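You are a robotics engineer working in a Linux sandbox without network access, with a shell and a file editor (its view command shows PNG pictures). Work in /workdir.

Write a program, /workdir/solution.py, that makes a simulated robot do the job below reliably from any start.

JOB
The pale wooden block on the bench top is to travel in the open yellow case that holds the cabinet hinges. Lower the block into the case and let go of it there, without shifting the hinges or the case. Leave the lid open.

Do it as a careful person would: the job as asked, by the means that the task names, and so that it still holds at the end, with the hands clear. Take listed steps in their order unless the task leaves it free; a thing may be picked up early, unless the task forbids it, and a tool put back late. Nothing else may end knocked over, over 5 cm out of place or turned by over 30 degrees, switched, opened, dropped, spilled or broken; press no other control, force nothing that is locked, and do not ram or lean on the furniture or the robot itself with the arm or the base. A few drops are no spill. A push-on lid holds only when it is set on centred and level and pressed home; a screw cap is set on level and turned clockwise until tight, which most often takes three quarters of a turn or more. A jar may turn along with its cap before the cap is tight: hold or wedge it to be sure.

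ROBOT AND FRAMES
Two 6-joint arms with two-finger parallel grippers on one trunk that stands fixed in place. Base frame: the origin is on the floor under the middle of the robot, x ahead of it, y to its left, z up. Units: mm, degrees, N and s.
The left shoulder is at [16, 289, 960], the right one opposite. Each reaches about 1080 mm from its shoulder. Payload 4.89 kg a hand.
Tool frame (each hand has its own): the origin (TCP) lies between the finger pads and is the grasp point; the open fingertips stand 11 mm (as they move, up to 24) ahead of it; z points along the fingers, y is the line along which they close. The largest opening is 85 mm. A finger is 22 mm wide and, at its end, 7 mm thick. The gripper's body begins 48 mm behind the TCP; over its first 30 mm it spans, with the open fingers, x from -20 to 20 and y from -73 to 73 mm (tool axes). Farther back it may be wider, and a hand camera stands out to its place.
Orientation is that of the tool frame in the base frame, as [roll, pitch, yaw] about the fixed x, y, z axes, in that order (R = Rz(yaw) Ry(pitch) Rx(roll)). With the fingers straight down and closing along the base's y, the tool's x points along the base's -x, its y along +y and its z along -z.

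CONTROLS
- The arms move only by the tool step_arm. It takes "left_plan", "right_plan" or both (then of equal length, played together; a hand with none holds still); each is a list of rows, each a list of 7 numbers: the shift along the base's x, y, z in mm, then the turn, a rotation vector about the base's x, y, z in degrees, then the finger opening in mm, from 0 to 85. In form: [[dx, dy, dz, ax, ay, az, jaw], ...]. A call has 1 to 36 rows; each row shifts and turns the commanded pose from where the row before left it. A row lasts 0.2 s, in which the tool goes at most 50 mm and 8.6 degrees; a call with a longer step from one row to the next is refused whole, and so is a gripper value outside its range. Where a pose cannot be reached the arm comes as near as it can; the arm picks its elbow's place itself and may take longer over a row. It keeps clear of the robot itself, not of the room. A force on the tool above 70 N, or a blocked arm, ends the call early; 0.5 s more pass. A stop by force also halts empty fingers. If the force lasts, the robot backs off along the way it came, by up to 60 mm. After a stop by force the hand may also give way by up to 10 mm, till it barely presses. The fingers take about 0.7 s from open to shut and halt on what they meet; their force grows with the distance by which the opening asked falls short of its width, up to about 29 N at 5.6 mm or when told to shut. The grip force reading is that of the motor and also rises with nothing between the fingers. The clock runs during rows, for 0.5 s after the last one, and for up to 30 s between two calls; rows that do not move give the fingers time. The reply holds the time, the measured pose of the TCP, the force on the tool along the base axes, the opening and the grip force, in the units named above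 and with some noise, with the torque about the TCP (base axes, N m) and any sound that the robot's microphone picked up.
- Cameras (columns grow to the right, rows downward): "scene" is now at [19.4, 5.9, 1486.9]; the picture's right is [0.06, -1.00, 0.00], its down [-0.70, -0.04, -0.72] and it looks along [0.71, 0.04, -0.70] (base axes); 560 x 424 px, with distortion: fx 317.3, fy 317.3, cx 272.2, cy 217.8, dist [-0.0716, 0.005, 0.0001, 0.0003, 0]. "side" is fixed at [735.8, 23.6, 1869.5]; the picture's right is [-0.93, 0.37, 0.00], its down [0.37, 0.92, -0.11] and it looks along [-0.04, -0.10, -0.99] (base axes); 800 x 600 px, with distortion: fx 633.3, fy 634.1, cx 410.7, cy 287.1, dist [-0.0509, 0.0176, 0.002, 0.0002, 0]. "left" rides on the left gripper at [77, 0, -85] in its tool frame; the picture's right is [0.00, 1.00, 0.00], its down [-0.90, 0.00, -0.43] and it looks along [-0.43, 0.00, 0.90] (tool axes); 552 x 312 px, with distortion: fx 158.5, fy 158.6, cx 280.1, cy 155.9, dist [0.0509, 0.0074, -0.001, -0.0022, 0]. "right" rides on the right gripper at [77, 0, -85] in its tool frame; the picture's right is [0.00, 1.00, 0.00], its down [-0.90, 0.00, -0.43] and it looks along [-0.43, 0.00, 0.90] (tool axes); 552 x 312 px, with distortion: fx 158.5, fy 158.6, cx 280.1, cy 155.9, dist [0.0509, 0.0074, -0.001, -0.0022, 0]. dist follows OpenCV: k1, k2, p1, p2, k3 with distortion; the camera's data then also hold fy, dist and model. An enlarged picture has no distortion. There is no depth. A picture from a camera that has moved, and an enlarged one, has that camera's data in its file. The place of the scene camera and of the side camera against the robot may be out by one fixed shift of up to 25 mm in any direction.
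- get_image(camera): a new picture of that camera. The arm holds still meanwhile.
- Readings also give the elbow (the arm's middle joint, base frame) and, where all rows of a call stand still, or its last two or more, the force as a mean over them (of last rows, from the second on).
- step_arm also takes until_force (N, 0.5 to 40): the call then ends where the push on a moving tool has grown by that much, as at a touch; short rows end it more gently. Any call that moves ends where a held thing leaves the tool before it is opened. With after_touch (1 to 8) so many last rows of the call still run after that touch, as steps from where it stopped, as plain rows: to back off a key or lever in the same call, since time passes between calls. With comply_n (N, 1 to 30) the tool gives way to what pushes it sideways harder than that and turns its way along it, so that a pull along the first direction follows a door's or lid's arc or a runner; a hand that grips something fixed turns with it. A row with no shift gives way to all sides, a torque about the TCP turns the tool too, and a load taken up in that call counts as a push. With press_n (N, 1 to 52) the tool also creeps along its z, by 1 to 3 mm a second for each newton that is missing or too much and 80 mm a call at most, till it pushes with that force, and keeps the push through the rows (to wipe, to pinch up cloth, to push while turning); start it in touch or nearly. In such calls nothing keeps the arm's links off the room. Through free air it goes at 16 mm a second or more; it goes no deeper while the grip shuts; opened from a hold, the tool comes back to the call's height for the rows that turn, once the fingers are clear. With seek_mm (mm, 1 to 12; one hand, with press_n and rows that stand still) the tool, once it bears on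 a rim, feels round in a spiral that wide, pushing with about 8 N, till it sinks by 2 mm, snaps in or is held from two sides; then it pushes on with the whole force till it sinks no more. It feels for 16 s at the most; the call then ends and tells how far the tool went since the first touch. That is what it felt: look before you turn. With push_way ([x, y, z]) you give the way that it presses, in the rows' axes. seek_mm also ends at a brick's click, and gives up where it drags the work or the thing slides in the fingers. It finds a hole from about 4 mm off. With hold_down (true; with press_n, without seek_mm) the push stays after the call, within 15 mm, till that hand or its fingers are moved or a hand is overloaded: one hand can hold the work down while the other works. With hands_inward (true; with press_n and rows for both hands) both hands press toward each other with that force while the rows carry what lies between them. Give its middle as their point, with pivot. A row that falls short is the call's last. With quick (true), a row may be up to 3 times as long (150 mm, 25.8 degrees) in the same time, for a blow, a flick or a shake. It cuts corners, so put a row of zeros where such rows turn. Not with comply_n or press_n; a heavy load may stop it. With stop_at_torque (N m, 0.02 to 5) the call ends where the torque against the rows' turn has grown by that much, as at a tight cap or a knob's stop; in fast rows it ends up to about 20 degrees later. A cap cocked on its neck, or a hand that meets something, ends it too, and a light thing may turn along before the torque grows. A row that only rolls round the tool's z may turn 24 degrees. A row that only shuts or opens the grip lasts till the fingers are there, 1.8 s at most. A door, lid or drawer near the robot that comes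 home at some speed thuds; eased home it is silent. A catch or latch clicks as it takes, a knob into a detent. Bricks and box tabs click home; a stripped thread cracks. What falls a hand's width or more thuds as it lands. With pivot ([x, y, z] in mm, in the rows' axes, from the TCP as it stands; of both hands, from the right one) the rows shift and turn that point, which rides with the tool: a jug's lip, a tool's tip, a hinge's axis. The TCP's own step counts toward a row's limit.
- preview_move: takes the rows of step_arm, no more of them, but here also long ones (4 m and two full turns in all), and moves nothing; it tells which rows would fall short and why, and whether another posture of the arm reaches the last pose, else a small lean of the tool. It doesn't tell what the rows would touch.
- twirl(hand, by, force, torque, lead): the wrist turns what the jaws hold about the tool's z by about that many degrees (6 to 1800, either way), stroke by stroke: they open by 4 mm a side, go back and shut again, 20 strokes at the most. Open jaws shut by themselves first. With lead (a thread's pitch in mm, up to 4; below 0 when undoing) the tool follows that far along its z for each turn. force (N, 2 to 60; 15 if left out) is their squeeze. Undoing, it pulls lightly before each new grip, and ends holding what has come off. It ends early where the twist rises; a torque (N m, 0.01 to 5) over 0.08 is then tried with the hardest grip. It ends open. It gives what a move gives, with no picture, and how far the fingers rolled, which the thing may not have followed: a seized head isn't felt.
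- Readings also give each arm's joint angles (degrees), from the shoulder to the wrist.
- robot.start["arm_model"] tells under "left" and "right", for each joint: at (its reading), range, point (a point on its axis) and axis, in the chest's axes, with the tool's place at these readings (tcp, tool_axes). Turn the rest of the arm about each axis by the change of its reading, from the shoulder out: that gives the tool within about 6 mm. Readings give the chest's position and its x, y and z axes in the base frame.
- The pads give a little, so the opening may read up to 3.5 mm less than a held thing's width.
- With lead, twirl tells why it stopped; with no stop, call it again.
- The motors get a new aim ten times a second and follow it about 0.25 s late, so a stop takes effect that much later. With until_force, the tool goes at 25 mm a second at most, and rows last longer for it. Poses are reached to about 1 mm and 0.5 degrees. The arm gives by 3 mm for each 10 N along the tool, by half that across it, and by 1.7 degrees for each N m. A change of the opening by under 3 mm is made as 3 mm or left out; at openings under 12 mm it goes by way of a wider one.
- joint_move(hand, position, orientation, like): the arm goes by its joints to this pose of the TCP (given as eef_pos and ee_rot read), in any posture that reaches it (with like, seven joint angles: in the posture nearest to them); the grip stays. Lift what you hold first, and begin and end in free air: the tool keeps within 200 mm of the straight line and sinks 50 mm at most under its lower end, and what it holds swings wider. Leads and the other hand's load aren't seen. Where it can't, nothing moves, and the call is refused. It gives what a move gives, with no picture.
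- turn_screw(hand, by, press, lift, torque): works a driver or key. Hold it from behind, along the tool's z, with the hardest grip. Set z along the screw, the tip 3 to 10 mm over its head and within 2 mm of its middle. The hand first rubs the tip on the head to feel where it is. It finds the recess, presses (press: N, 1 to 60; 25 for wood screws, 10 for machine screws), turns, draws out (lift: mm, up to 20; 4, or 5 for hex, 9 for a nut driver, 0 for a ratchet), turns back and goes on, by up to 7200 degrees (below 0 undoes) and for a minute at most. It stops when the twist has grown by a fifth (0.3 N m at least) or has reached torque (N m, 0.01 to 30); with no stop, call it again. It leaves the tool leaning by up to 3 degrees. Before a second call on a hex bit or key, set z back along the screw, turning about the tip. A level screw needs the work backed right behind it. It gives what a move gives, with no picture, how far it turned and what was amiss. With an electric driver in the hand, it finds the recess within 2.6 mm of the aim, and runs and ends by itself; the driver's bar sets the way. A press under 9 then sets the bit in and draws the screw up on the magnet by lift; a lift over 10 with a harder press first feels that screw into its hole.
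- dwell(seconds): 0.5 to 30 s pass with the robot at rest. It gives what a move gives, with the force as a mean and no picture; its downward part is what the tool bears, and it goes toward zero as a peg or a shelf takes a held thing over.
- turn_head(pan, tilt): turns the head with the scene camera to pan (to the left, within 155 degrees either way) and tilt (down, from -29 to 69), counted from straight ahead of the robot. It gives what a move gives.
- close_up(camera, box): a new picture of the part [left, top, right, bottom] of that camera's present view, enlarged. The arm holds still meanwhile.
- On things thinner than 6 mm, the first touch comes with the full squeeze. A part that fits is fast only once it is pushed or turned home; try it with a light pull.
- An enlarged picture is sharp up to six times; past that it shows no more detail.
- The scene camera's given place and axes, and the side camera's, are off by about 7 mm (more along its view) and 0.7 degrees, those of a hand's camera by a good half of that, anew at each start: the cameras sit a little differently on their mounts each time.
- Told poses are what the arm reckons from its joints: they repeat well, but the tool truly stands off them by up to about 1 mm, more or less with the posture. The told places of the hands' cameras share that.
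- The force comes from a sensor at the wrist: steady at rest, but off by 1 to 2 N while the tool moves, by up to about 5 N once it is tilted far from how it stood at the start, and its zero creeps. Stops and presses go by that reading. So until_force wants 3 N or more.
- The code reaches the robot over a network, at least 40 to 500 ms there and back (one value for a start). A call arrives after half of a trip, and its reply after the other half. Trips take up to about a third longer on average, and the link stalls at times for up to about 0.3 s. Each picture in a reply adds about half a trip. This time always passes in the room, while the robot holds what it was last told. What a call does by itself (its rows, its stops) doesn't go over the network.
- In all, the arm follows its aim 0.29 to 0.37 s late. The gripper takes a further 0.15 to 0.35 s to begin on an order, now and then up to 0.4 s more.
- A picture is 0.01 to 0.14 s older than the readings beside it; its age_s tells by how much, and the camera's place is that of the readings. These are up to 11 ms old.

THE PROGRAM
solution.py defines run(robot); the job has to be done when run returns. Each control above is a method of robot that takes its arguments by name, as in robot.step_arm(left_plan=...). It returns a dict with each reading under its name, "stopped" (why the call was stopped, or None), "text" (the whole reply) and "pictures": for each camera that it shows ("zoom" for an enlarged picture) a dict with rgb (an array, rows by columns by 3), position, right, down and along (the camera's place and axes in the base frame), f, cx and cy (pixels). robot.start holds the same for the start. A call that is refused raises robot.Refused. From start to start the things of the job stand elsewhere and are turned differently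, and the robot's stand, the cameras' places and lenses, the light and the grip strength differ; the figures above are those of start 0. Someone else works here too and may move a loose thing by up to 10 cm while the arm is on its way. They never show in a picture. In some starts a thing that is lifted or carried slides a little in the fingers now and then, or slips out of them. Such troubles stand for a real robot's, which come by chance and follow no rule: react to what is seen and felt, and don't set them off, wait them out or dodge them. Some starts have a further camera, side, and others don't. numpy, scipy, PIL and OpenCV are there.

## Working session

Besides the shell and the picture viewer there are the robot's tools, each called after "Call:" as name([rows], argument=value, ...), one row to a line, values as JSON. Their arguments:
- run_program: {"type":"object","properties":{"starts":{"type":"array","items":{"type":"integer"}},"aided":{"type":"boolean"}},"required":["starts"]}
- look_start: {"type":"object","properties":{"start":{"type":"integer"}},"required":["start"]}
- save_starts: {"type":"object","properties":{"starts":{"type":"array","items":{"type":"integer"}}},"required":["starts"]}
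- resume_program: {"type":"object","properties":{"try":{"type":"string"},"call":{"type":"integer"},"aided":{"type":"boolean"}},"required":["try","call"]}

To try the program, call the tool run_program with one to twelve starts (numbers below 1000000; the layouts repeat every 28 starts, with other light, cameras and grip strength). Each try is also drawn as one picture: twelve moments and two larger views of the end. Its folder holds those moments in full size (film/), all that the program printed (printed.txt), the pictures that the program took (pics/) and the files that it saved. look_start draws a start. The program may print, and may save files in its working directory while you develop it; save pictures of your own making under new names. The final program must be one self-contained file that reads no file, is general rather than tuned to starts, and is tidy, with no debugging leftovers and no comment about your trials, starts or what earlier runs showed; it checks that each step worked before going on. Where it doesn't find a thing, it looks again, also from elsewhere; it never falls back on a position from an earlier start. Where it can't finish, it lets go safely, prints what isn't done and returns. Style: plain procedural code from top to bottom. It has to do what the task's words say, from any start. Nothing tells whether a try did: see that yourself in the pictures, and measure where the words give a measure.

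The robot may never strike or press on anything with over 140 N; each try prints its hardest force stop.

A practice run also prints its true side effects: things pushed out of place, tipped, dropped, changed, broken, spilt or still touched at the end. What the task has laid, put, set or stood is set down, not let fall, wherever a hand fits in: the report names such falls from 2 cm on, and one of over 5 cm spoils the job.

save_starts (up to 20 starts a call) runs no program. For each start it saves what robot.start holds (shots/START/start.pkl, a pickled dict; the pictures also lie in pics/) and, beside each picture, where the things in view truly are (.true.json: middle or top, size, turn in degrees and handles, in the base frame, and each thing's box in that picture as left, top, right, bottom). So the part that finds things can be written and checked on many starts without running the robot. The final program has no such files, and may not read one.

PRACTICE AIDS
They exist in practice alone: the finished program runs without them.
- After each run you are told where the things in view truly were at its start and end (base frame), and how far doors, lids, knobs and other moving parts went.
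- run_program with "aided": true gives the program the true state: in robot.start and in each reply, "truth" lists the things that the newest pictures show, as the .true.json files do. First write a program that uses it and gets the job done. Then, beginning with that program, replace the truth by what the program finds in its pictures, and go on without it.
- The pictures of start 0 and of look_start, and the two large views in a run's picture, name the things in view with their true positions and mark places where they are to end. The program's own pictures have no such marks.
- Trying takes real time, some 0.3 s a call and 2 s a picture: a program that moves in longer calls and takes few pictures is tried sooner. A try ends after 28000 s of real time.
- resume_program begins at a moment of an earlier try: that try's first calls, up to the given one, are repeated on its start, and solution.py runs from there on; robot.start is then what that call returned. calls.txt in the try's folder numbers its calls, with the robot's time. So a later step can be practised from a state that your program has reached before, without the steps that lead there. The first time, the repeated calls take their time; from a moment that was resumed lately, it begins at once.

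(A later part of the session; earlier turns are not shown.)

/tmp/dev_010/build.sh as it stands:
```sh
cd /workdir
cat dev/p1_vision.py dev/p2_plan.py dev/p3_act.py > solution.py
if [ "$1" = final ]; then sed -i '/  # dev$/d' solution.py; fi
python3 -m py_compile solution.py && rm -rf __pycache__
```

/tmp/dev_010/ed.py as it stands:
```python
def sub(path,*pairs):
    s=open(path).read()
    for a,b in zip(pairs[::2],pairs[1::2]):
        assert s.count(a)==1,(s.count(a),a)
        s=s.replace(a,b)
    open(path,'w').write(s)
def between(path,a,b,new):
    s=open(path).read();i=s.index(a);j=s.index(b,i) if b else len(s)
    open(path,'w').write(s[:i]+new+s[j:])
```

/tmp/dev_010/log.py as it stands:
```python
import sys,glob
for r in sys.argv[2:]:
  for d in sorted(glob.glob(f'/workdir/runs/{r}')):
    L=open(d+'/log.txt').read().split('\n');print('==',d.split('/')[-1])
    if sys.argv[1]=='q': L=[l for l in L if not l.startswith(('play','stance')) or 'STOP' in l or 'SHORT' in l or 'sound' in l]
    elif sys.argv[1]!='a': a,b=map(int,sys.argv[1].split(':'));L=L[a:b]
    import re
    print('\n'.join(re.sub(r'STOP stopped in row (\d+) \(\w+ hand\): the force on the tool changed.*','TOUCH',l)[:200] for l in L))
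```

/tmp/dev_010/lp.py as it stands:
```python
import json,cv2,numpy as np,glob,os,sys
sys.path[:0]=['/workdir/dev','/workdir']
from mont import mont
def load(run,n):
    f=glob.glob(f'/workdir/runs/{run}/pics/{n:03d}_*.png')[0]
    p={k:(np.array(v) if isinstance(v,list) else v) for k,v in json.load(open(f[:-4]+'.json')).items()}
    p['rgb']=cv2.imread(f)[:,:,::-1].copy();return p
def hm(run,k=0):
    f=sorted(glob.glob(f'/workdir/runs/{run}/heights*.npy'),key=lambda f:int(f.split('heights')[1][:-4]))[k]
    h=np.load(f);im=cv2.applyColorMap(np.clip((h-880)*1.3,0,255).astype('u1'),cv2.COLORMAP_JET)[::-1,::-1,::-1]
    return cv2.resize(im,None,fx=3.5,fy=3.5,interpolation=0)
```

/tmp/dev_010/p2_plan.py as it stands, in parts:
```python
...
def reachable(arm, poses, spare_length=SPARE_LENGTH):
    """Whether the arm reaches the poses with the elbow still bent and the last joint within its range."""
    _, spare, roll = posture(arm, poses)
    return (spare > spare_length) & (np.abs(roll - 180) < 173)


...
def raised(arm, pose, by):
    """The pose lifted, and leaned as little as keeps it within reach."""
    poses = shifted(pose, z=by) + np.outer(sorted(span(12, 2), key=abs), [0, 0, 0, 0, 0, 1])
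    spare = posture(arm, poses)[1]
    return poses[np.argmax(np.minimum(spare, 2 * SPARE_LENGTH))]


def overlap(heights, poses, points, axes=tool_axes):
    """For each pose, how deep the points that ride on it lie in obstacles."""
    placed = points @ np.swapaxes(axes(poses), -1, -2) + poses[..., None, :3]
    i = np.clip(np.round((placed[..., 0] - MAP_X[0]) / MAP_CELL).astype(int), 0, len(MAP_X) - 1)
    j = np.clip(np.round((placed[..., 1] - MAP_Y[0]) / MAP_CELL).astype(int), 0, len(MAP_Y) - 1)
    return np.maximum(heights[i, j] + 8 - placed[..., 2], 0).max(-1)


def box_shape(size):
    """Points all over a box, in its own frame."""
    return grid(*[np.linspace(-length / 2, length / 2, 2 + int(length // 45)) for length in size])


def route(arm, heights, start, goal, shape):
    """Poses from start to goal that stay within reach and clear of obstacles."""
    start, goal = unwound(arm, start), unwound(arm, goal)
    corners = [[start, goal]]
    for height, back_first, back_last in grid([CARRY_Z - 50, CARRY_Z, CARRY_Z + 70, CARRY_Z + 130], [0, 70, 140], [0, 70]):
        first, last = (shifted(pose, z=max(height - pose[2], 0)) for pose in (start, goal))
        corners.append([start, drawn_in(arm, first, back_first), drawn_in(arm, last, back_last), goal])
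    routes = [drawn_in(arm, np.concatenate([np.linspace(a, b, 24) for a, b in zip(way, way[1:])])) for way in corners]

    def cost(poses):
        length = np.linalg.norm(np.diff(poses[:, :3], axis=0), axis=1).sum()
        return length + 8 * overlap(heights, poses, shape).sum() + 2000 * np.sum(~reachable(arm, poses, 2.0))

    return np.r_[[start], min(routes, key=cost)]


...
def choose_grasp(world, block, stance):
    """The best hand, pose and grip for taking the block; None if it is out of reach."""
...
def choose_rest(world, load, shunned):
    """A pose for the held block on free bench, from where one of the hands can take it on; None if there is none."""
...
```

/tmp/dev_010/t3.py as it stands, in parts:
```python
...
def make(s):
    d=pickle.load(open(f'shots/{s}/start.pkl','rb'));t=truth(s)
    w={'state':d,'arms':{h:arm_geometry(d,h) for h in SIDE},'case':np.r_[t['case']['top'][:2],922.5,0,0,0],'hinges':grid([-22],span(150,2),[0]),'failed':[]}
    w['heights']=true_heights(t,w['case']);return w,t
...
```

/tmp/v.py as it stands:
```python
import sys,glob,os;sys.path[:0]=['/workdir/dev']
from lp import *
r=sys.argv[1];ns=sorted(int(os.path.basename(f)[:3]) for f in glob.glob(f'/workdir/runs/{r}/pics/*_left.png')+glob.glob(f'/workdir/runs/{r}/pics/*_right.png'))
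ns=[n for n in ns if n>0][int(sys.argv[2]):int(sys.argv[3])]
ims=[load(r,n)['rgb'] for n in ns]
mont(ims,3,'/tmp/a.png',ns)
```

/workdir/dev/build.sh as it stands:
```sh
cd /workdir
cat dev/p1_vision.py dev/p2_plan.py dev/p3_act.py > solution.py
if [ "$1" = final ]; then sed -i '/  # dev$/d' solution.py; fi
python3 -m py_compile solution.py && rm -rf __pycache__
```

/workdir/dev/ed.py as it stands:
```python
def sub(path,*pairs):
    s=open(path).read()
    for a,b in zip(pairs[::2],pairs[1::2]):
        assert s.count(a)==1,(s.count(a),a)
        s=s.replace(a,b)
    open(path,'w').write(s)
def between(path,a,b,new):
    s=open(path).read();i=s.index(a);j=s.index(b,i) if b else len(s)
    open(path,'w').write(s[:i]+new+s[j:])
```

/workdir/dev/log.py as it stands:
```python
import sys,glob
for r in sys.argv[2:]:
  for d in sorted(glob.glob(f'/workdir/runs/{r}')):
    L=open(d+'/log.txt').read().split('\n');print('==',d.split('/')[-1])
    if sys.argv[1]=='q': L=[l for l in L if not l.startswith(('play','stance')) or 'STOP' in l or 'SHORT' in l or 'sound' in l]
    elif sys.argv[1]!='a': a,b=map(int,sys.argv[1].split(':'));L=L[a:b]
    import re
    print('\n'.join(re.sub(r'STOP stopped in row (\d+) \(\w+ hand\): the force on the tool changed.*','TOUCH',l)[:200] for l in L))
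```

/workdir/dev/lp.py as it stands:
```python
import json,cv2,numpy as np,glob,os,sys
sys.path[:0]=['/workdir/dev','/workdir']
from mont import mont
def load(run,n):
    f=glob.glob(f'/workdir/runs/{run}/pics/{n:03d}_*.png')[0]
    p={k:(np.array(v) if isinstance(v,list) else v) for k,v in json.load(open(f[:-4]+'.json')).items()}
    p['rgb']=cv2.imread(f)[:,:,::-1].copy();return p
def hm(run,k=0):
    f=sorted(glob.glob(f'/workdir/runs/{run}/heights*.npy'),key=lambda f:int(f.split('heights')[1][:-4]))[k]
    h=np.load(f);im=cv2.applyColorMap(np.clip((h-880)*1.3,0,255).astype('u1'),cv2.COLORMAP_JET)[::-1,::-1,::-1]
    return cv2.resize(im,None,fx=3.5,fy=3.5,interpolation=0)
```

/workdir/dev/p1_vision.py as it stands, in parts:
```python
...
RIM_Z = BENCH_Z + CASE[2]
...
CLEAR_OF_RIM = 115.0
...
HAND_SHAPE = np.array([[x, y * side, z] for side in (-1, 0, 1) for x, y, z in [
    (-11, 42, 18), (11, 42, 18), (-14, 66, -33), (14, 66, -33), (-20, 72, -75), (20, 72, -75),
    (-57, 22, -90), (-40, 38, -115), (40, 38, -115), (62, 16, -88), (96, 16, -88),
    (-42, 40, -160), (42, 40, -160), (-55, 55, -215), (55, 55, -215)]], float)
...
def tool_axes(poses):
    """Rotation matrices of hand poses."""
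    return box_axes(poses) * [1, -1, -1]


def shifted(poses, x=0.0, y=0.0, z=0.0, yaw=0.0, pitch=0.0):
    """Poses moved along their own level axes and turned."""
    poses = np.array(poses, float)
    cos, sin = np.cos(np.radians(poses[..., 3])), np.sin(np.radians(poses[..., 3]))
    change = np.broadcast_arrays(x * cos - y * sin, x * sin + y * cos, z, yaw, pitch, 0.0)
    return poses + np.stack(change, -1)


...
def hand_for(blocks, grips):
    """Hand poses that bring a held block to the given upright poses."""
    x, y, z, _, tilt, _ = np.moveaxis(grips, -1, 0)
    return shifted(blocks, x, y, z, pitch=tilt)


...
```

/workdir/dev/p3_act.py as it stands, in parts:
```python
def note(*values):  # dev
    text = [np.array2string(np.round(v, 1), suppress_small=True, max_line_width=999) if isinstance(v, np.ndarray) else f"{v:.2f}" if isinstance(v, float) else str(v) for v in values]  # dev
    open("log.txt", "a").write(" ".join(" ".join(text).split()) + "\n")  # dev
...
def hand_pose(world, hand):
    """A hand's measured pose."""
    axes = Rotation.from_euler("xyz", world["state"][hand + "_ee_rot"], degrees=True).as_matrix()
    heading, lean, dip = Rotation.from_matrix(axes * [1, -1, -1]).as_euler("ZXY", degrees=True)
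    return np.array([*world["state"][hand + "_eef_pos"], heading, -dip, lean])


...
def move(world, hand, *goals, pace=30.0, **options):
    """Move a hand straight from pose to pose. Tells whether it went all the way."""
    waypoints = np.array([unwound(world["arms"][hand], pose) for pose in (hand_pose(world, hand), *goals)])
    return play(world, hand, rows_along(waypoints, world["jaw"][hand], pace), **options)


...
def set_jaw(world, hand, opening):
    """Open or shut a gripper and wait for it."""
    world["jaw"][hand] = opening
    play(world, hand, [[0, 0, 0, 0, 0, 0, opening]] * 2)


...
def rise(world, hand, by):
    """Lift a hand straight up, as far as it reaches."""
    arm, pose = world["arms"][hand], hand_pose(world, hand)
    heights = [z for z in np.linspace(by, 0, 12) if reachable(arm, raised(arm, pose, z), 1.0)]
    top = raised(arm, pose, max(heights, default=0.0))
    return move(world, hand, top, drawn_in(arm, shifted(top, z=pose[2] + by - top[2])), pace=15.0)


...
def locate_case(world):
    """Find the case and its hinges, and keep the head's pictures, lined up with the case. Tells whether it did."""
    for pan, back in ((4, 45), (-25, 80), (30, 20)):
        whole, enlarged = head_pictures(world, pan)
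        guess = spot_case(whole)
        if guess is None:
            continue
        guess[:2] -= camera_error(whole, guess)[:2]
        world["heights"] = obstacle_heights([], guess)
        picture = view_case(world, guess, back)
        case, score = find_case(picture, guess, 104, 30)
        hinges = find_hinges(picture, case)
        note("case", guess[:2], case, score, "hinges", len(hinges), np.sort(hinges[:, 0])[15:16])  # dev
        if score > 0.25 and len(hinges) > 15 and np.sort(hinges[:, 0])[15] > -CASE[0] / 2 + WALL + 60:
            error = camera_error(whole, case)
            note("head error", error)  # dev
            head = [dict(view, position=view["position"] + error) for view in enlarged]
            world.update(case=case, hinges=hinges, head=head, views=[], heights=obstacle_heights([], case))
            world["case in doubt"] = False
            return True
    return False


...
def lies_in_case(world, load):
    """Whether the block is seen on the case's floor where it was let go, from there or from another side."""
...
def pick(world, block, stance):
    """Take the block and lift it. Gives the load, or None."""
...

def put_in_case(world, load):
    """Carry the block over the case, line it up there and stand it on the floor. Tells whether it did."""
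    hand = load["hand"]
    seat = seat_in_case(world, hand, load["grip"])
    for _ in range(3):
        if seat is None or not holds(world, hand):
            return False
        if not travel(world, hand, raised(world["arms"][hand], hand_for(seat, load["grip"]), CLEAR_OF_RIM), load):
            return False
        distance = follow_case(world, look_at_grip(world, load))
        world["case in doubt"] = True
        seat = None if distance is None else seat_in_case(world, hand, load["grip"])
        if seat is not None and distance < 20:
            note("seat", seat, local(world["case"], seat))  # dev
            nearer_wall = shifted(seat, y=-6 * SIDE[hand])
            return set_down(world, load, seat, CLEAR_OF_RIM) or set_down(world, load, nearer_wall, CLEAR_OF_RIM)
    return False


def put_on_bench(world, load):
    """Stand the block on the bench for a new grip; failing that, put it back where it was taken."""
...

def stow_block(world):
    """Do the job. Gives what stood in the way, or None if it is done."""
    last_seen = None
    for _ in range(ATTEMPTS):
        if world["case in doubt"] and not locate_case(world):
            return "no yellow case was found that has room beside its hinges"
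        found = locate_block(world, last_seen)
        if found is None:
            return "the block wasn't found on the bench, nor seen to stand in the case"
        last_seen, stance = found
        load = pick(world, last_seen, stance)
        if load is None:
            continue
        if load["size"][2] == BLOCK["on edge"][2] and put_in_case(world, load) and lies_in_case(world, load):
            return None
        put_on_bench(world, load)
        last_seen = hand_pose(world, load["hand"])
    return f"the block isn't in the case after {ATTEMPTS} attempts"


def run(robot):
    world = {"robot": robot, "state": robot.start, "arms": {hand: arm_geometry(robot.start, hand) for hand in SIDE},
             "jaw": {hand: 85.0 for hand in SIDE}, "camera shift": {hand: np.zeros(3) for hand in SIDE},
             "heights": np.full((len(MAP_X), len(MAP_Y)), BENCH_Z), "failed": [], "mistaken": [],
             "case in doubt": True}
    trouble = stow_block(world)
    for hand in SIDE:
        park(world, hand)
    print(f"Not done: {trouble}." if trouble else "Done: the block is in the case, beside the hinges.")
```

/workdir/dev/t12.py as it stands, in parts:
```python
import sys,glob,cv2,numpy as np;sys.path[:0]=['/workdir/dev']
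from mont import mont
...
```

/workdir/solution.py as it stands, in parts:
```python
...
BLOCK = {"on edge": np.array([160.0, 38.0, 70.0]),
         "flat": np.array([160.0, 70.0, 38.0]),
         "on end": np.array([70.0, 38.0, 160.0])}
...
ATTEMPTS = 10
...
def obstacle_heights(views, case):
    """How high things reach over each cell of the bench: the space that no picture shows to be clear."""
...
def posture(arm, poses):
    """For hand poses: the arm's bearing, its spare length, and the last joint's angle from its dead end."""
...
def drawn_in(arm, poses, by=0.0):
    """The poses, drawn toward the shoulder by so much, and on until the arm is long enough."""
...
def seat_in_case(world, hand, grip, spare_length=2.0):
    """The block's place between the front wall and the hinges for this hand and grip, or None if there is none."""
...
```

```bash
cd /workdir && cat > /tmp/e.py <<'E'
import sys;sys.path[:0]=['/workdir/dev']
from ed import *
P3='/workdir/dev/p3_act.py'
sub(P3,'''            world["case in doubt"] = False
''','','''        world["case in doubt"] = True
''','',''',
             "case in doubt": True}''','}',
'''def put_in_case(world, load):
    """Carry the block over the case, line it up there and stand it on the floor. Tells whether it did."""
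    hand = load["hand"]
    seat = seat_in_case(world, hand, load["grip"])
''','''def put_in_case(world, load, seat):
    """Carry the block over the case, line it up there and stand it on the floor. Tells whether it did."""
    hand = load["hand"]
''')
between(P3,'def stow_block','def run(','''def stow_block(world):
    """Do the job. Gives what stood in the way, or None if it is done."""
    if not locate_case(world):
        return "no yellow case with room beside its hinges was found"
    last_seen = None
    for _ in range(ATTEMPTS):
        found = locate_block(world, last_seen)
        if found is None:
            return "the block wasn't found on the bench, nor seen to stand in the case"
        last_seen, stance = found
        load = pick(world, last_seen, stance)
        if load is None:
            continue
        on_edge = load["size"][2] == BLOCK["on edge"][2]
        seat = seat_in_case(world, load["hand"], load["grip"]) if on_edge else None
        if seat is not None and put_in_case(world, load, seat) and lies_in_case(world, load):
            return None
        put_on_bench(world, load)
        last_seen = hand_pose(world, load["hand"])
        if seat is not None and not locate_case(world):
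            return "the block wasn't seen to stand in the case, which shows no room for another attempt"
    return f"the block isn't in the case after {ATTEMPTS} attempts"


''')
E
python3 /tmp/e.py && sh dev/build.sh && cat > dev/inj_moved.py <<'E'

_lb, _lc, _ho, _n = locate_block, locate_case, hover_over, {"b": 0, "c": 0, "h": 0}
def locate_block(world, last):
    found = _lb(world, last); _n["b"] += 1
    if found and _n["b"] == 1:
        rng = np.random.default_rng(int(world["state"]["time_s"] * 100)); a = rng.uniform(0, 6.28)
        found = (found[0] + [90 * np.cos(a), 90 * np.sin(a), 0, rng.uniform(-25, 25), 0, 0], found[1])
        note("INJECT block", found[0])
    return found
_pic = put_in_case
def put_in_case(world, load, seat):
    _n["c"] += 1
    if _n["c"] == 1:
        rng = np.random.default_rng(int(world["state"]["time_s"] * 100)); a = rng.uniform(1.2, 5.08)
        world["case"] = world["case"] + [90 * np.cos(a), 90 * np.sin(a), 0, rng.uniform(-8, 8), 0, 0]
        world["heights"] = obstacle_heights(world["views"], world["case"])
        note("INJECT case", world["case"])
        seat = seat_in_case(world, load["hand"], load["grip"])
    return _pic(world, load, seat)
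E
cat > dev/inj_drop.py <<'E'

_pic, _n = put_in_case, {"c": 0}
def put_in_case(world, load, seat):
    _n["c"] += 1
    if _n["c"] == 1:
        hand = load["hand"]; pose = hand_pose(world, hand)
        move(world, hand, drawn_in(world["arms"][hand], pose + [0, 0, 15, 0, 0, 0]) + [0, 0, 0, 0, 0, 0])
        pose = hand_pose(world, hand)
        goals = [pose + [0, 0, 0, 0, 0, s * 38] for s in (1, -1)]
        move(world, hand, max(goals, key=lambda g: posture(world["arms"][hand], g)[1]))
        set_jaw(world, hand, 75.0); note("INJECT drop"); rise(world, hand, 30); set_jaw(world, hand, 0.0)
    return _pic(world, load, seat)
E
cat dev/inj_moved.py >> solution.py
```

```text
(no output)
```

Call:
run_program(starts=[51,52,53,55])

```text
start 51: the program ran to its end; ended at 78 s after 35 calls; force stops 0; side effects: hinge case was pushed out of place; picture: runs/011_start51/film.png
truly, at the start (base frame, mm): cleat block middle [1021.0, 256.0, 915.0], turned -10.0 degrees; hinge case top [910.0, -28.0, 885.0], turned -90.0 degrees; vise handle middle [595.0, 500.0, 942.0], turned to 0.0 degrees (shut 0.0, open 2700.0); vise jaw middle [728.0, 500.0, 953.0], slid to 0.0 (shut 0.0, open 45.0); hinge case left latch middle [754.0, 85.0, 930.0], turned to 60.0 degrees (shut 0.0, open 60.0)
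truly, at the end (base frame, mm): cleat block middle [773.0, -148.0, 920.0], turned -94.0 degrees; hinge case top [825.0, -181.0, 885.0], turned -94.0 degrees; vise handle middle [595.0, 500.0, 942.0], turned to 0.0 degrees (shut 0.0, open 2700.0)
truly, parts that move: vise handle turns from 0 (shut) to 2700 (open) degrees: 0 at the start, 0 to 0 on the way, 0 at the end; vise jaw slides from 0 (shut) to 45 (open) mm: 0 at the start, 0 to 0 on the way, 0 at the end; hinge case left latch turns from 0 (shut) to 60 (open) degrees: 60 at the start, 60 to 60 on the way, 60 at the end; hinge case lid turns from 0 (shut) to 100 (open) degrees: 100 at the start, 100 to 100 on the way, 100 at the end; hinge case right latch turns from 0 (shut) to 60 (open) degrees: 60 at the start, 60 to 60 on the way, 60 at the end; palm sander switch turns from -24 (shut) to 24 (open) degrees: -24 at the start, -24 to -24 on the way, -24 at the end; sander pad turns from 0 (shut) to 360 (open) degrees: 0 at the start, 0 to 0 on the way, 0 at the end
Done: the block is in the case, beside the hinges.

start 52: the program ran to its end; ended at 62 s after 32 calls; force stops 0; side effects: none; picture: runs/011_start52/film.png
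truly, at the start (base frame, mm): cleat block middle [656.0, 343.0, 915.0], turned -149.0 degrees; hinge case top [860.0, 24.0, 885.0], turned -90.0 degrees; hinge case left latch middle [704.0, 137.0, 930.0], turned to 60.0 degrees (shut 0.0, open 60.0); vise handle middle [545.0, 550.0, 942.0], turned to 0.0 degrees (shut 0.0, open 2700.0); vise jaw middle [678.0, 550.0, 953.0], slid to 0.0 (shut 0.0, open 45.0)
truly, at the end (base frame, mm): cleat block middle [802.0, 58.0, 920.0], turned -89.0 degrees; hinge case top [860.0, 24.0, 885.0], turned -90.0 degrees; vise handle middle [545.0, 550.0, 942.0], turned to 0.0 degrees (shut 0.0, open 2700.0); vise jaw middle [678.0, 550.0, 953.0], slid to 0.0 (shut 0.0, open 45.0)
truly, parts that move: hinge case left latch turns from 0 (shut) to 60 (open) degrees: 60 at the start, 60 to 60 on the way, 60 at the end; vise handle turns from 0 (shut) to 2700 (open) degrees: 0 at the start, 0 to 0 on the way, 0 at the end; vise jaw slides from 0 (shut) to 45 (open) mm: 0 at the start, 0 to 0 on the way, 0 at the end; hinge case lid turns from 0 (shut) to 100 (open) degrees: 100 at the start, 100 to 100 on the way, 100 at the end; palm sander switch turns from -24 (shut) to 24 (open) degrees: -24 at the start, -24 to -24 on the way, -24 at the end; hinge case right latch turns from 0 (shut) to 60 (open) degrees: 60 at the start, 60 to 60 on the way, 60 at the end; sander pad turns from 0 (shut) to 360 (open) degrees: 0 at the start, 0 to 0 on the way, 0 at the end
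Done: the block is in the case, beside the hinges.

start 53: the program ran to its end; ended at 68 s after 33 calls; force stops 0; side effects: none; picture: runs/011_start53/film.png
truly, at the start (base frame, mm): cleat block middle [916.0, 371.0, 915.0], turned -98.0 degrees; hinge case top [960.0, -20.0, 885.0], turned -90.0 degrees; vise handle middle [645.0, 550.0, 942.0], turned to 0.0 degrees (shut 0.0, open 2700.0)
truly, at the end (base frame, mm): cleat block middle [913.0, 15.0, 920.0], turned 90.0 degrees; hinge case top [960.0, -20.0, 885.0], turned -90.0 degrees; vise handle middle [645.0, 550.0, 942.0], turned to 0.0 degrees (shut 0.0, open 2700.0)
truly, parts that move: vise handle turns from 0 (shut) to 2700 (open) degrees: 0 at the start, 0 to 0 on the way, 0 at the end; hinge case left latch turns from 0 (shut) to 60 (open) degrees: 60 at the start, 60 to 60 on the way, 60 at the end; hinge case lid turns from 0 (shut) to 100 (open) degrees: 100 at the start, 100 to 100 on the way, 100 at the end; hinge case right latch turns from 0 (shut) to 60 (open) degrees: 60 at the start, 60 to 60 on the way, 60 at the end; palm sander switch turns from -24 (shut) to 24 (open) degrees: -24 at the start, -24 to -24 on the way, -24 at the end; sander pad turns from 0 (shut) to 360 (open) degrees: 0 at the start, 0 to 0 on the way, 0 at the end; vise jaw slides from 0 (shut) to 45 (open) mm: 0 at the start, 0 to 0 on the way, 0 at the end
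Done: the block is in the case, beside the hinges.

start 55: the program ran to its end; ended at 69 s after 32 calls; force stops 0; side effects: none; picture: runs/011_start55/film.png
truly, at the start (base frame, mm): cleat block middle [1001.0, 126.0, 915.0], turned -37.0 degrees; hinge case top [910.0, -130.0, 885.0], turned -90.0 degrees; hinge case right latch middle [754.0, -243.0, 930.0], turned to 60.0 degrees (shut 0.0, open 60.0); hinge case left latch middle [754.0, -17.0, 930.0], turned to 60.0 degrees (shut 0.0, open 60.0)
truly, at the end (base frame, mm): cleat block middle [857.0, -98.0, 920.0], turned -90.0 degrees; hinge case top [910.0, -130.0, 885.0], turned -90.0 degrees; vise handle middle [595.0, 500.0, 942.0], turned to 0.0 degrees (shut 0.0, open 2700.0)
truly, parts that move: hinge case right latch turns from 0 (shut) to 60 (open) degrees: 60 at the start, 60 to 60 on the way, 60 at the end; hinge case left latch turns from 0 (shut) to 60 (open) degrees: 60 at the start, 60 to 60 on the way, 60 at the end; vise handle turns from 0 (shut) to 2700 (open) degrees: 0 at the start, 0 to 0 on the way, 0 at the end; hinge case lid turns from 0 (shut) to 100 (open) degrees: 100 at the start, 100 to 100 on the way, 100 at the end; palm sander switch turns from -24 (shut) to 24 (open) degrees: -24 at the start, -24 to -24 on the way, -24 at the end; sander pad turns from 0 (shut) to 360 (open) degrees: 0 at the start, 0 to 0 on the way, 0 at the end; vise jaw slides from 0 (shut) to 45 (open) mm: 0 at the start, 0 to 0 on the way, 0 at the end
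Done: the block is in the case, beside the hinges.
```

```bash
cd /workdir && python3 dev/log.py a 011_start51 | grep -v stance; python3 /tmp/v.py 011_start51 0 12
```

```text
== 011_start51
play l [ 399.8 540.1 1260. 180. -0. 0.2] 85.1 [ 0.1 -0.1 0.6] 2.30
play r [ 399.7 -540.2 1259.4 -180. -0. -0.1] 85.1 [-0.7 -0.1 -0.3] 5.30
play l [ 852.4 112.2 1110.3 -90.1 30. -0.1] 85.1 [1.3 0.5 0.5] 12.20
case [897. -29.] [921. -33.2 922.5 0.6 0. 0. ] 0.49 hinges 2901 [-26.]
head error [ 24. -4. -19.]
head fits [1027.5 248. 915. 170.5 0. 0. ] 0.78 [ 674. -576. 915. 94.5 0. 0. ] 0.25
play l [ 822.8 287.2 1189. -180. -26.6 -0.3] 85.1 [0.9 0.1 1.1] 19.40
above [1027.5 248. ] [1020. 253.5 915. 170. 0. 0. ] on edge 0.78
INJECT block [1057.4 171.6 915. 176.4 0. 0. ]
grasp left [1057.4 171.6 941. 363.4 40. 0. ] 302.86
play l [1048.5 173.8 1052.1 3.6 39.8 0.1] 70.7 [-1.3 1.6 2.1] 27.90
hover [1024.9 254.1 915. -7. 0. 0. ] 0.65
grasp left [1024.9 254.1 941. -14. 25. 0. ] 98.01
play l [ 887.9 259.9 1050.9 -103. 29. 0. ] 70.4 [1. 0.1 0.5] 36.30
play l [1017.3 254.5 1050.6 -13.8 25.2 0. ] 70.4 [0.8 0.4 0.2] 39.70
hover [1025.4 257.1 915. 170.5 0. 0. ] 0.70
final grasp left [1025.4 257.1 941. 350.5 25. 0. ] 98.01
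play l [1023.1 257.6 1031.5 -9.6 24.8 -0.1] 70.4 [0.7 0.3 0.2] 41.40
play l [1025.4 257.6 985.3 -9.7 25.2 0. ] 70.4 [ 1.6 -0.3 0.5] 45.30
low [ 2.6 -0.6 0. ] 0.00 0.66
play l [1025.4 257.4 941.4 -9.2 25.2 0. ] 70.4 [ 1.1 -0.3 0.7] 49.40
play l [1025.5 257.2 941.5 -9.2 25.3 0. ] 38. [1.7 0.2 0.8] 51.10
closed [ 0. -2.1 12. ] [ 0. 38. 25.] 0.47
play l [1025.7 257.1 986.3 -9.2 25.2 0. ] 38. [ 1.7 0.1 -1.9] 53.00
INJECT case [ 889.7 -117.6 922.5 -5. 0. 0. ]
play l [ 838.2 -82.8 1060.6 -95. 24.6 8.2] 38. [ 1.4 1.4 -1.2] 56.80
grip [ 0.8 -1.2 -0.5] [ 0.8 25.5 25. ] 0.49
case held [-16. -0.5 -5.4] 0.03 [-63.5 -44.3 1.5] 0.74
play l [ 773.1 -129.2 1061.2 -93.7 25.3 0.1] 38. [ 2.4 1.1 -1.2] 58.80
grip [0. 0. 3.] [ 0.8 28.5 25. ] 0.47
case held [ -1. -22.2 -0.3] 0.82 [ -1. -22.2 -0.3] 0.82
play l [ 772.9 -151.2 1062.8 -93.6 25.1 1.7] 38. [ 1.5 0. -1.7] 60.40
grip [-0.4 -0.2 -0.5] [ 0.4 28. 25. ] 0.49
case held [-0.2 0.2 0. ] 0.82 [-0.2 0.2 0. ] 0.82
seat [ 772.6 -150.4 920. -93.8 0. 0. ] [-54.5 30. -2.5]
play l [ 772.8 -150.9 1063. -93.6 24.5 2.1] 38. [ 1.6 0.7 -1.5] 62.00
play l [ 772.2 -151. 949. -94.2 25.1 0.1] 38. [ 1. 0.2 -1.2] 68.80 TOUCH
grip [0. 0.2 1.5] [ 0.4 29.5 25. ] 0.45
set down True hand 1.00 gap -0.50
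play l [ 772.2 -151.2 949.1 -94.2 25.1 0.1] 46.4 [0.7 0.2 0.5] 70.50
play l [ 772.4 -150.9 1063.4 -94. 25.4 1.8] 46.4 [ 1.1 -0.9 -0.4] 73.00
check [-1. -0.1 0. ] 0.52 0.18
play l [ 399.7 540.1 1260.1 180. -0.3 0.4] 46.4 [-0.6 0.2 -0.4] 77.90
```

View /tmp/a.png

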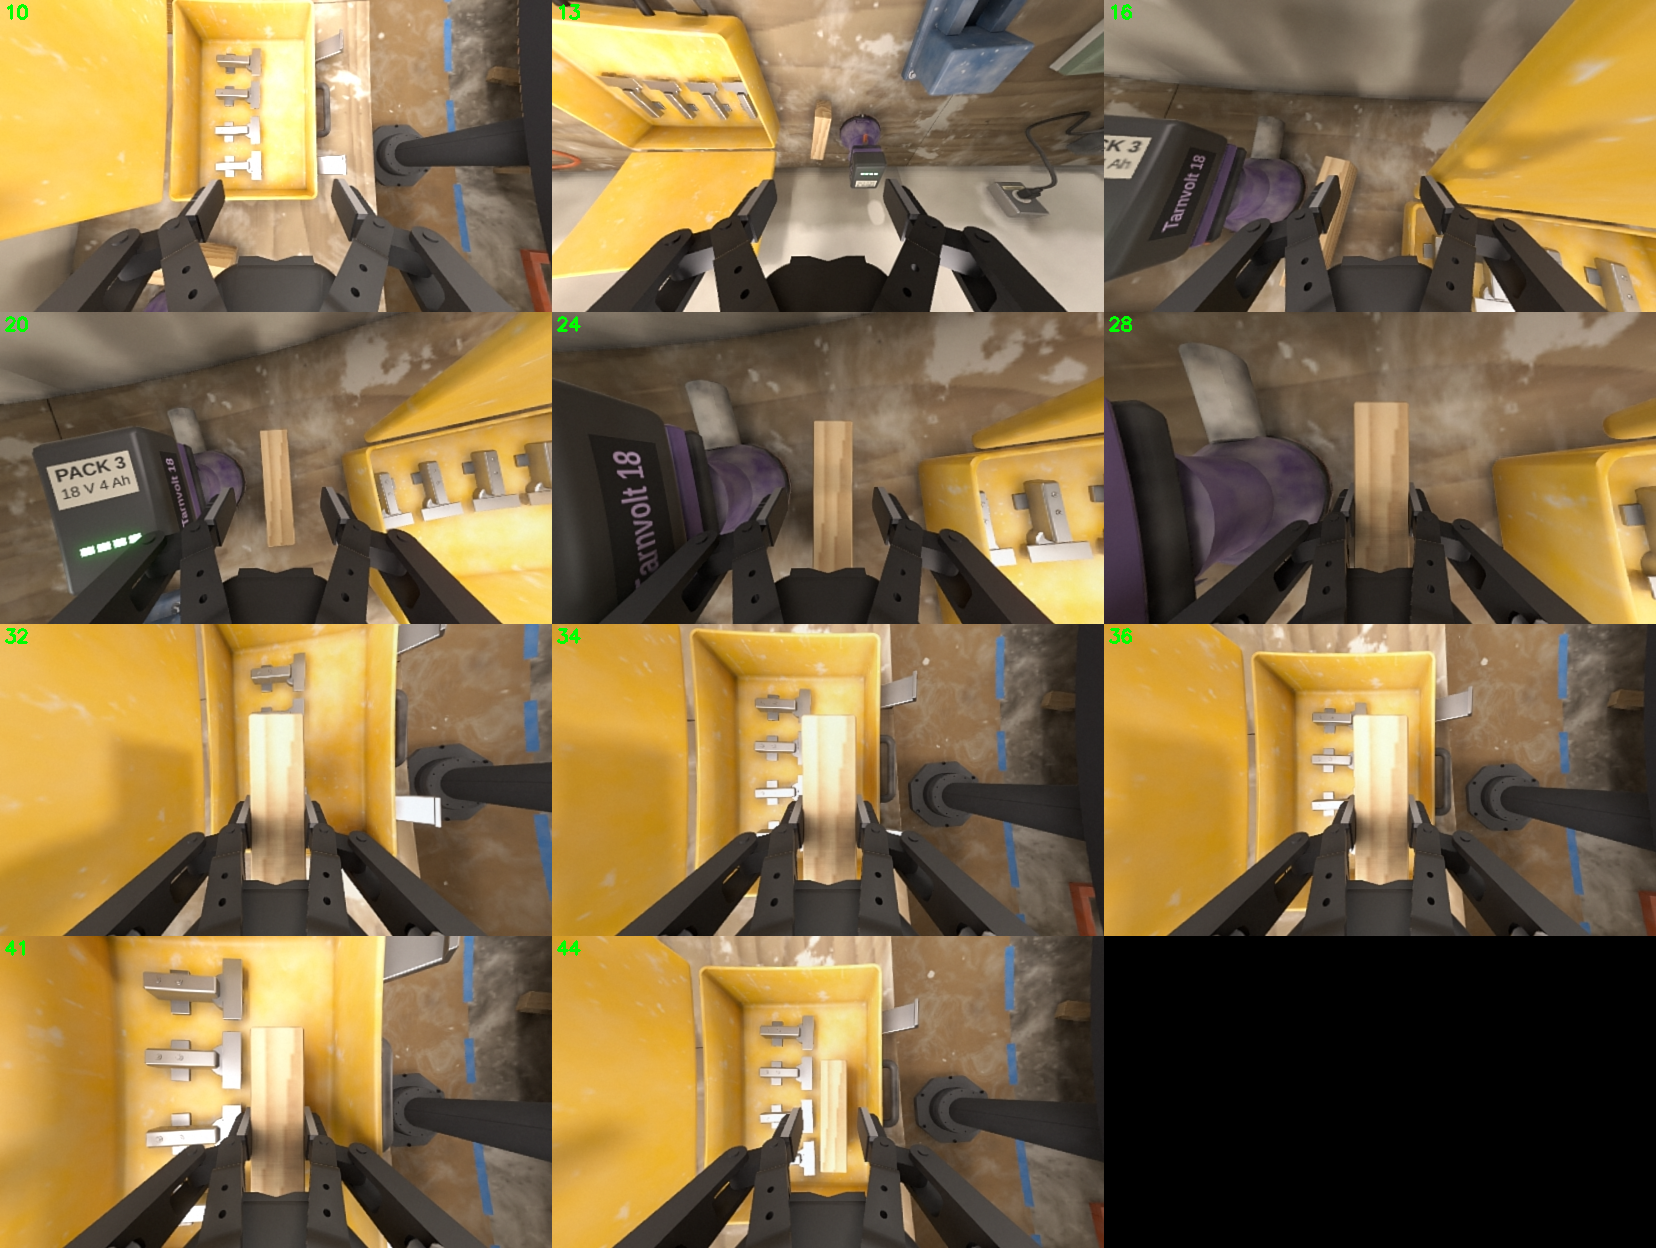

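```bash
cd /workdir && cat dev/t3.py; python3 dev/log.py q 011_start52 011_start53 011_start55 | grep -v '^play' | cut -c1-130
```

```text
import sys,time,pickle;sys.path[:0]=['dev','.']
from solution import *
from tr import truth
np.set_printoptions(suppress=True)
def true_heights(t,case):
    h=obstacle_heights([],case);X,Y=np.meshgrid(MAP_X,MAP_Y,indexing='ij')
    g=np.full(h.shape,BENCH_Z);sx,sy=case[0]+138,case[1]+400
    g[np.hypot(X-sx,Y-sy)<60]=905;g[(abs(X-sx)<55)&(abs(Y-sy)<42)]=1048
    if 'vise handle' in t:
        vx,vy=t['vise handle']['pivot'][:2];g[(X>vx-190)&(X<vx+110)&(abs(Y-vy)<75)]=945;g[(X>vx-70)&(X<vx+110)&(abs(Y-vy)<70)]=1000
    return np.maximum(h,ndimage.grey_dilation(g,size=3))
def make(s):
    d=pickle.load(open(f'shots/{s}/start.pkl','rb'));t=truth(s)
    w={'state':d,'arms':{h:arm_geometry(d,h) for h in SIDE},'case':np.r_[t['case']['top'][:2],922.5,0,0,0],'hinges':grid([-22],span(150,2),[0]),'failed':[]}
    w['heights']=true_heights(t,w['case']);return w,t
if __name__=='__main__':
  for s in range(28):
    w,t=make(s)
    b=np.r_[t['block']['centre'],t['block']['yaw'],0,0];t0=time.time()
    h,q,grip=choose_grasp(w,b,'on edge');seat=seat_in_case(w,h,grip)
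    o=''
    if seat is None:
        r=choose_rest(w,{'hand':h,'grip':grip,'size':BLOCK['on edge']},[]);g=choose_grasp(w,r,"on edge");o=f'rest {r.round()} -> {g[0]} {g[1].round()} {seat_in_case(w,g[0],g[2])}'
    print(s,h,(q-b)[3:].round(),overlap(w['heights'],q,HAND_SHAPE).round(),None if seat is None else ((seat-w['case'])[:2].round(),raised(w['arms'][h],hand_for(seat,grip),CLEAR_OF_RIM)[5]),o,f'{time.time()-t0:.1f}')
== 011_start52
case [875. 16.] [858.5 23.8 922.5 -0.4 0. 0. ] 0.81 hinges 3363 [-20.]
head error [-16. 8. -22.]
head fits [647. 342.5 915. 30. 0. 0. ] 0.77 [689. 87. 915. 143. 0. 0.] 0.20
above [647. 342.5] [651. 343. 915. 30.5 0. 0. ] on edge 0.80
INJECT block [740.8 337.5 915. 22.1 0. 0. ]
grasp left [740.8 337.5 941. 202.1 15. 0. ] 0.00
hover [650.3 342. 915. 30.5 0. 0. ] 0.69
grasp left [650.3 342. 941. 210.5 15. 0. ] 0.00
hover [654.3 341.5 915. 30. 0. 0. ] 0.74
final grasp left [654.3 341.5 941. 210. 15. 0. ] 0.00
low [-2.5 -0.3 0. ] 0.50 0.84
closed [-1.1 -0.2 -4.5] [-1.1 21.5 15. ] 0.46
INJECT case [778.7 -17.9 922.5 -7.3 0. 0. ]
grip [-0.4 0.4 1.5] [-1.5 27.5 15. ] 0.42
case held [10. 1.8 -5.1] 0.03 [81. 37. 7.] 0.75
grip [ 0.8 -0.6 -1. ] [-0.8 26.5 15. ] 0.43
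case held [-1.8 6.5 0.2] 0.83 [-1.8 6.5 0.2] 0.83
seat [800.3 55.6 920. -90.1 0. 0. ] [-57.8 30. -2.5]
grip [0. 0.3 0. ] [-0.8 26.5 15. ] 0.42
set down True hand 0.20 gap 0.20
check [0. 0. 0.] 0.42 0.18

== 011_start53
case [960. -23.] [963.5 -20.5 922.5 -0.5 0. 0. ] 0.82 hinges 3222 [-22.]
head error [ 4. 3. -5.]
head fits [912. 374.5 915. 81. 0. 0. ] 0.76 [ 736. -623. 915. 72.5 0. 0. ] 0.19
above [912. 374.5] [919. 369.5 915. 81. 0. 0. ] on edge 0.68
INJECT block [870.8 293.5 915. 56.6 0. 0. ]
grasp left [870.8 293.5 941. 56.6 35. 0. ] 0.00
hover [917.8 371.5 915. 82. 0. 0. ] 0.75
grasp left [917.8 371.5 941. 82. 35. 0. ] 0.00
hover [916.8 372. 915. 81.5 0. 0. ] 0.83
final grasp left [916.8 372. 941. 81.5 35. 0. ] 0.00
low [-1.4 -0.7 0. ] 0.00 0.58
closed [-1.1 2. 7. ] [-1.1 33. 35. ] 0.44
INJECT case [876.7 3.3 922.5 1.7 0. 0. ]
grip [ 0. -2.1 9. ] [-1.1 35. 35. ] 0.43
case held [ 11.2 -26.5 -2.2] 0.26 [ 89. -24.8 -2.3] 0.73
grip [-1.5 0.2 6. ] [-2.6 41. 35. ] 0.38
case held [-3.5 0.8 0.3] 0.61 [-3.5 0.8 0.3] 0.61
seat [913.4 9.6 920. -90.3 0. 0. ] [-49. 30. -2.5]
grip [3.4 0.2 0.5] [ 0.8 41.5 35. ] 0.37
set down True hand -1.00 gap -1.50
check [-3. 1.5 0. ] 0.42 0.20

== 011_start55
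case [ 915. -124.] [ 921.5 -136. 922.5 -0.2 0. 0. ] 0.50 hinges 3190 [-28.]
head error [ 7. -12. 9.]
head fits [1011. 120. 915. 144. 0. 0.] 0.76 [994.5 90. 915. 171. 0. 0. ] 0.38
above [1011. 120.] [1001. 119. 915. 143.5 0. 0. ] on edge 0.74
INJECT block [1057.6 49. 915. 139.8 0. 0. ]
above [1057.6 49. ] [1001.6 118.5 915. 143.5 0. 0. ] on edge 0.74
grasp left [1001.6 118.5 941. 330.5 40. 6. ] 0.00
hover [1003.1 129. 915. 143. 0. 0. ] 0.83
final grasp left [1003.1 129. 941. 323. 30. 18. ] 0.00
low [0.8 0.6 0. ] 1.00 0.82
closed [-3. -3.9 8.5] [-3. 34.5 30. ] 0.49
INJECT case [941.6 -48.3 922.5 -7.5 0. 0. ]
grip [-0.8 -0.6 0.5] [-3.8 26.5 30. ] 0.44
case held [-31.8 0.5 7.2] 0.50 [-31.8 -84. 7.6] 0.75
grip [-1.9 0.3 6.5] [-5.6 33. 30. ] 0.44
case held [-0.2 -1.2 -0.1] 0.83 [-0.2 -1.2 -0.1] 0.83
seat [ 857.1 -103.5 920. -90. 0. 0. ] [-52.5 30. -2.5]
grip [0.8 0. 0. ] [-4.9 33. 30. ] 0.39
set down True hand -2.90 gap -2.90
check [-1.5 0.5 0. ] 0.42 0.17
```

```bash
cd /workdir && cat > /tmp/e.py <<'E'
import sys;sys.path[:0]=['/workdir/dev']
from ed import *
P2='/workdir/dev/p2_plan.py'
sub(P2,'''    """Poses from start to goal that stay within reach and clear of obstacles."""''',
'''    """Poses from start to goal that stay within reach and clear of obstacles, with room to spare if there is any."""''',
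'''
    def cost(poses):
        length = np.linalg.norm(np.diff(poses[:, :3], axis=0), axis=1).sum()
        return length + 8 * overlap(heights, poses, shape).sum() + 2000 * np.sum(~reachable(arm, poses, 2.0))
''','''    wary = np.maximum(ndimage.grey_dilation(heights, size=9), RIM_Z)

    def cost(poses):
        steps = np.diff(poses[:, :3], axis=0)
        narrow = np.linalg.norm(steps[:, :2], axis=1) @ np.minimum(overlap(wary, poses[1:], shape), 40)
        blocked = 8 * overlap(heights, poses, shape).sum() + 2000 * np.sum(~reachable(arm, poses, 2.0))
        return np.linalg.norm(steps, axis=1).sum() + 0.1 * narrow + blocked
''')
E
python3 /tmp/e.py && sh dev/build.sh && cat > dev/t14.py <<'E'
from t3 import *
for s in range(28):
    w,t=make(s);b=np.r_[t['block']['centre'],t['block']['yaw'],0,0]
    h,q,grip=choose_grasp(w,b,'on edge');seat=seat_in_case(w,h,grip);arm=w['arms'][h];load={'hand':h,'grip':grip,'size':BLOCK['on edge']}
    goal=raised(arm,hand_for(seat,grip),CLEAR_OF_RIM) if seat is not None else hand_for(shifted(choose_rest(w,load,[]),z=45),grip)
    shape=np.r_[HAND_SHAPE,(box_shape(load['size'])-grip[:3]-[0,0,20])@tool_axes(grip)];t0=time.time()
    P=route(arm,w['heights'],raised(arm,q,45),goal,shape);dt=time.time()-t0
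    low=P[:,2]<1045;side=np.linalg.norm(np.diff(P[:,:2],axis=0),axis=1)
    wide=[int(overlap(ndimage.grey_dilation(w['heights'],size=k),P[5:],shape).max()) for k in (1,5,9)]
    print(s,'relay'*(seat is None),'len',int(np.linalg.norm(np.diff(P[:,:3],axis=0),axis=1).sum()),'low sideways',int(side[low[1:]].sum()),'top',int(P[:,2].max()),'overlap',wide,'unreach',(~reachable(arm,P,2.0)).sum(),round(dt,2))
E
cd /workdir; python3 dev/t14.py
```

```text
0  len 453 low sideways 2 top 1061 overlap [0, 0, 0] unreach 0 0.05
1  len 387 low sideways 18 top 1061 overlap [0, 0, 0] unreach 0 0.05
2  len 844 low sideways 0 top 1190 overlap [0, 0, 115] unreach 0 0.05
3  len 432 low sideways 0 top 1061 overlap [0, 0, 90] unreach 0 0.05
4  len 356 low sideways 0 top 1061 overlap [0, 0, 0] unreach 0 0.05
5 relay len 248 low sideways 0 top 1060 overlap [0, 0, 138] unreach 0 0.05
6  len 498 low sideways 0 top 1061 overlap [0, 38, 78] unreach 0 0.05
7  len 599 low sideways 0 top 1061 overlap [0, 35, 90] unreach 0 0.05
8  len 346 low sideways 0 top 1061 overlap [0, 0, 0] unreach 0 0.05
9  len 626 low sideways 0 top 1061 overlap [0, 0, 90] unreach 0 0.05
10  len 570 low sideways 0 top 1061 overlap [0, 0, 0] unreach 0 0.05
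11  len 369 low sideways 0 top 1061 overlap [0, 0, 55] unreach 0 0.05
12  len 566 low sideways 54 top 1061 overlap [0, 0, 138] unreach 0 0.05
13  len 628 low sideways 22 top 1190 overlap [31, 33, 33] unreach 0 0.05
14  len 342 low sideways 0 top 1061 overlap [0, 0, 55] unreach 0 0.05
15  len 418 low sideways 0 top 1061 overlap [0, 0, 0] unreach 0 0.05
16  len 678 low sideways 0 top 1061 overlap [0, 90, 90] unreach 0 0.05
17  len 754 low sideways 0 top 1061 overlap [0, 0, 189] unreach 0 0.05
18  len 565 low sideways 0 top 1061 overlap [0, 35, 90] unreach 0 0.05
19  len 602 low sideways 0 top 1061 overlap [0, 0, 0] unreach 0 0.05
20  len 345 low sideways 0 top 1061 overlap [0, 0, 0] unreach 0 0.05
21  len 366 low sideways 0 top 1061 overlap [0, 0, 90] unreach 0 0.05
22  len 583 low sideways 11 top 1061 overlap [0, 0, 0] unreach 0 0.05
23  len 543 low sideways 13 top 1130 overlap [0, 175, 194] unreach 0 0.05
24  len 397 low sideways 0 top 1061 overlap [0, 0, 0] unreach 0 0.05
25  len 645 low sideways 0 top 1061 overlap [0, 0, 0] unreach 0 0.05
26 relay len 601 low sideways 12 top 1060 overlap [0, 4, 35] unreach 0 0.05
27  len 426 low sideways 109 top 1061 overlap [0, 40, 305] unreach 0 0.05
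```

```bash
cd /workdir && sh dev/build.sh && cat dev/inj_drop.py >> solution.py
```

```text
(no output)
```

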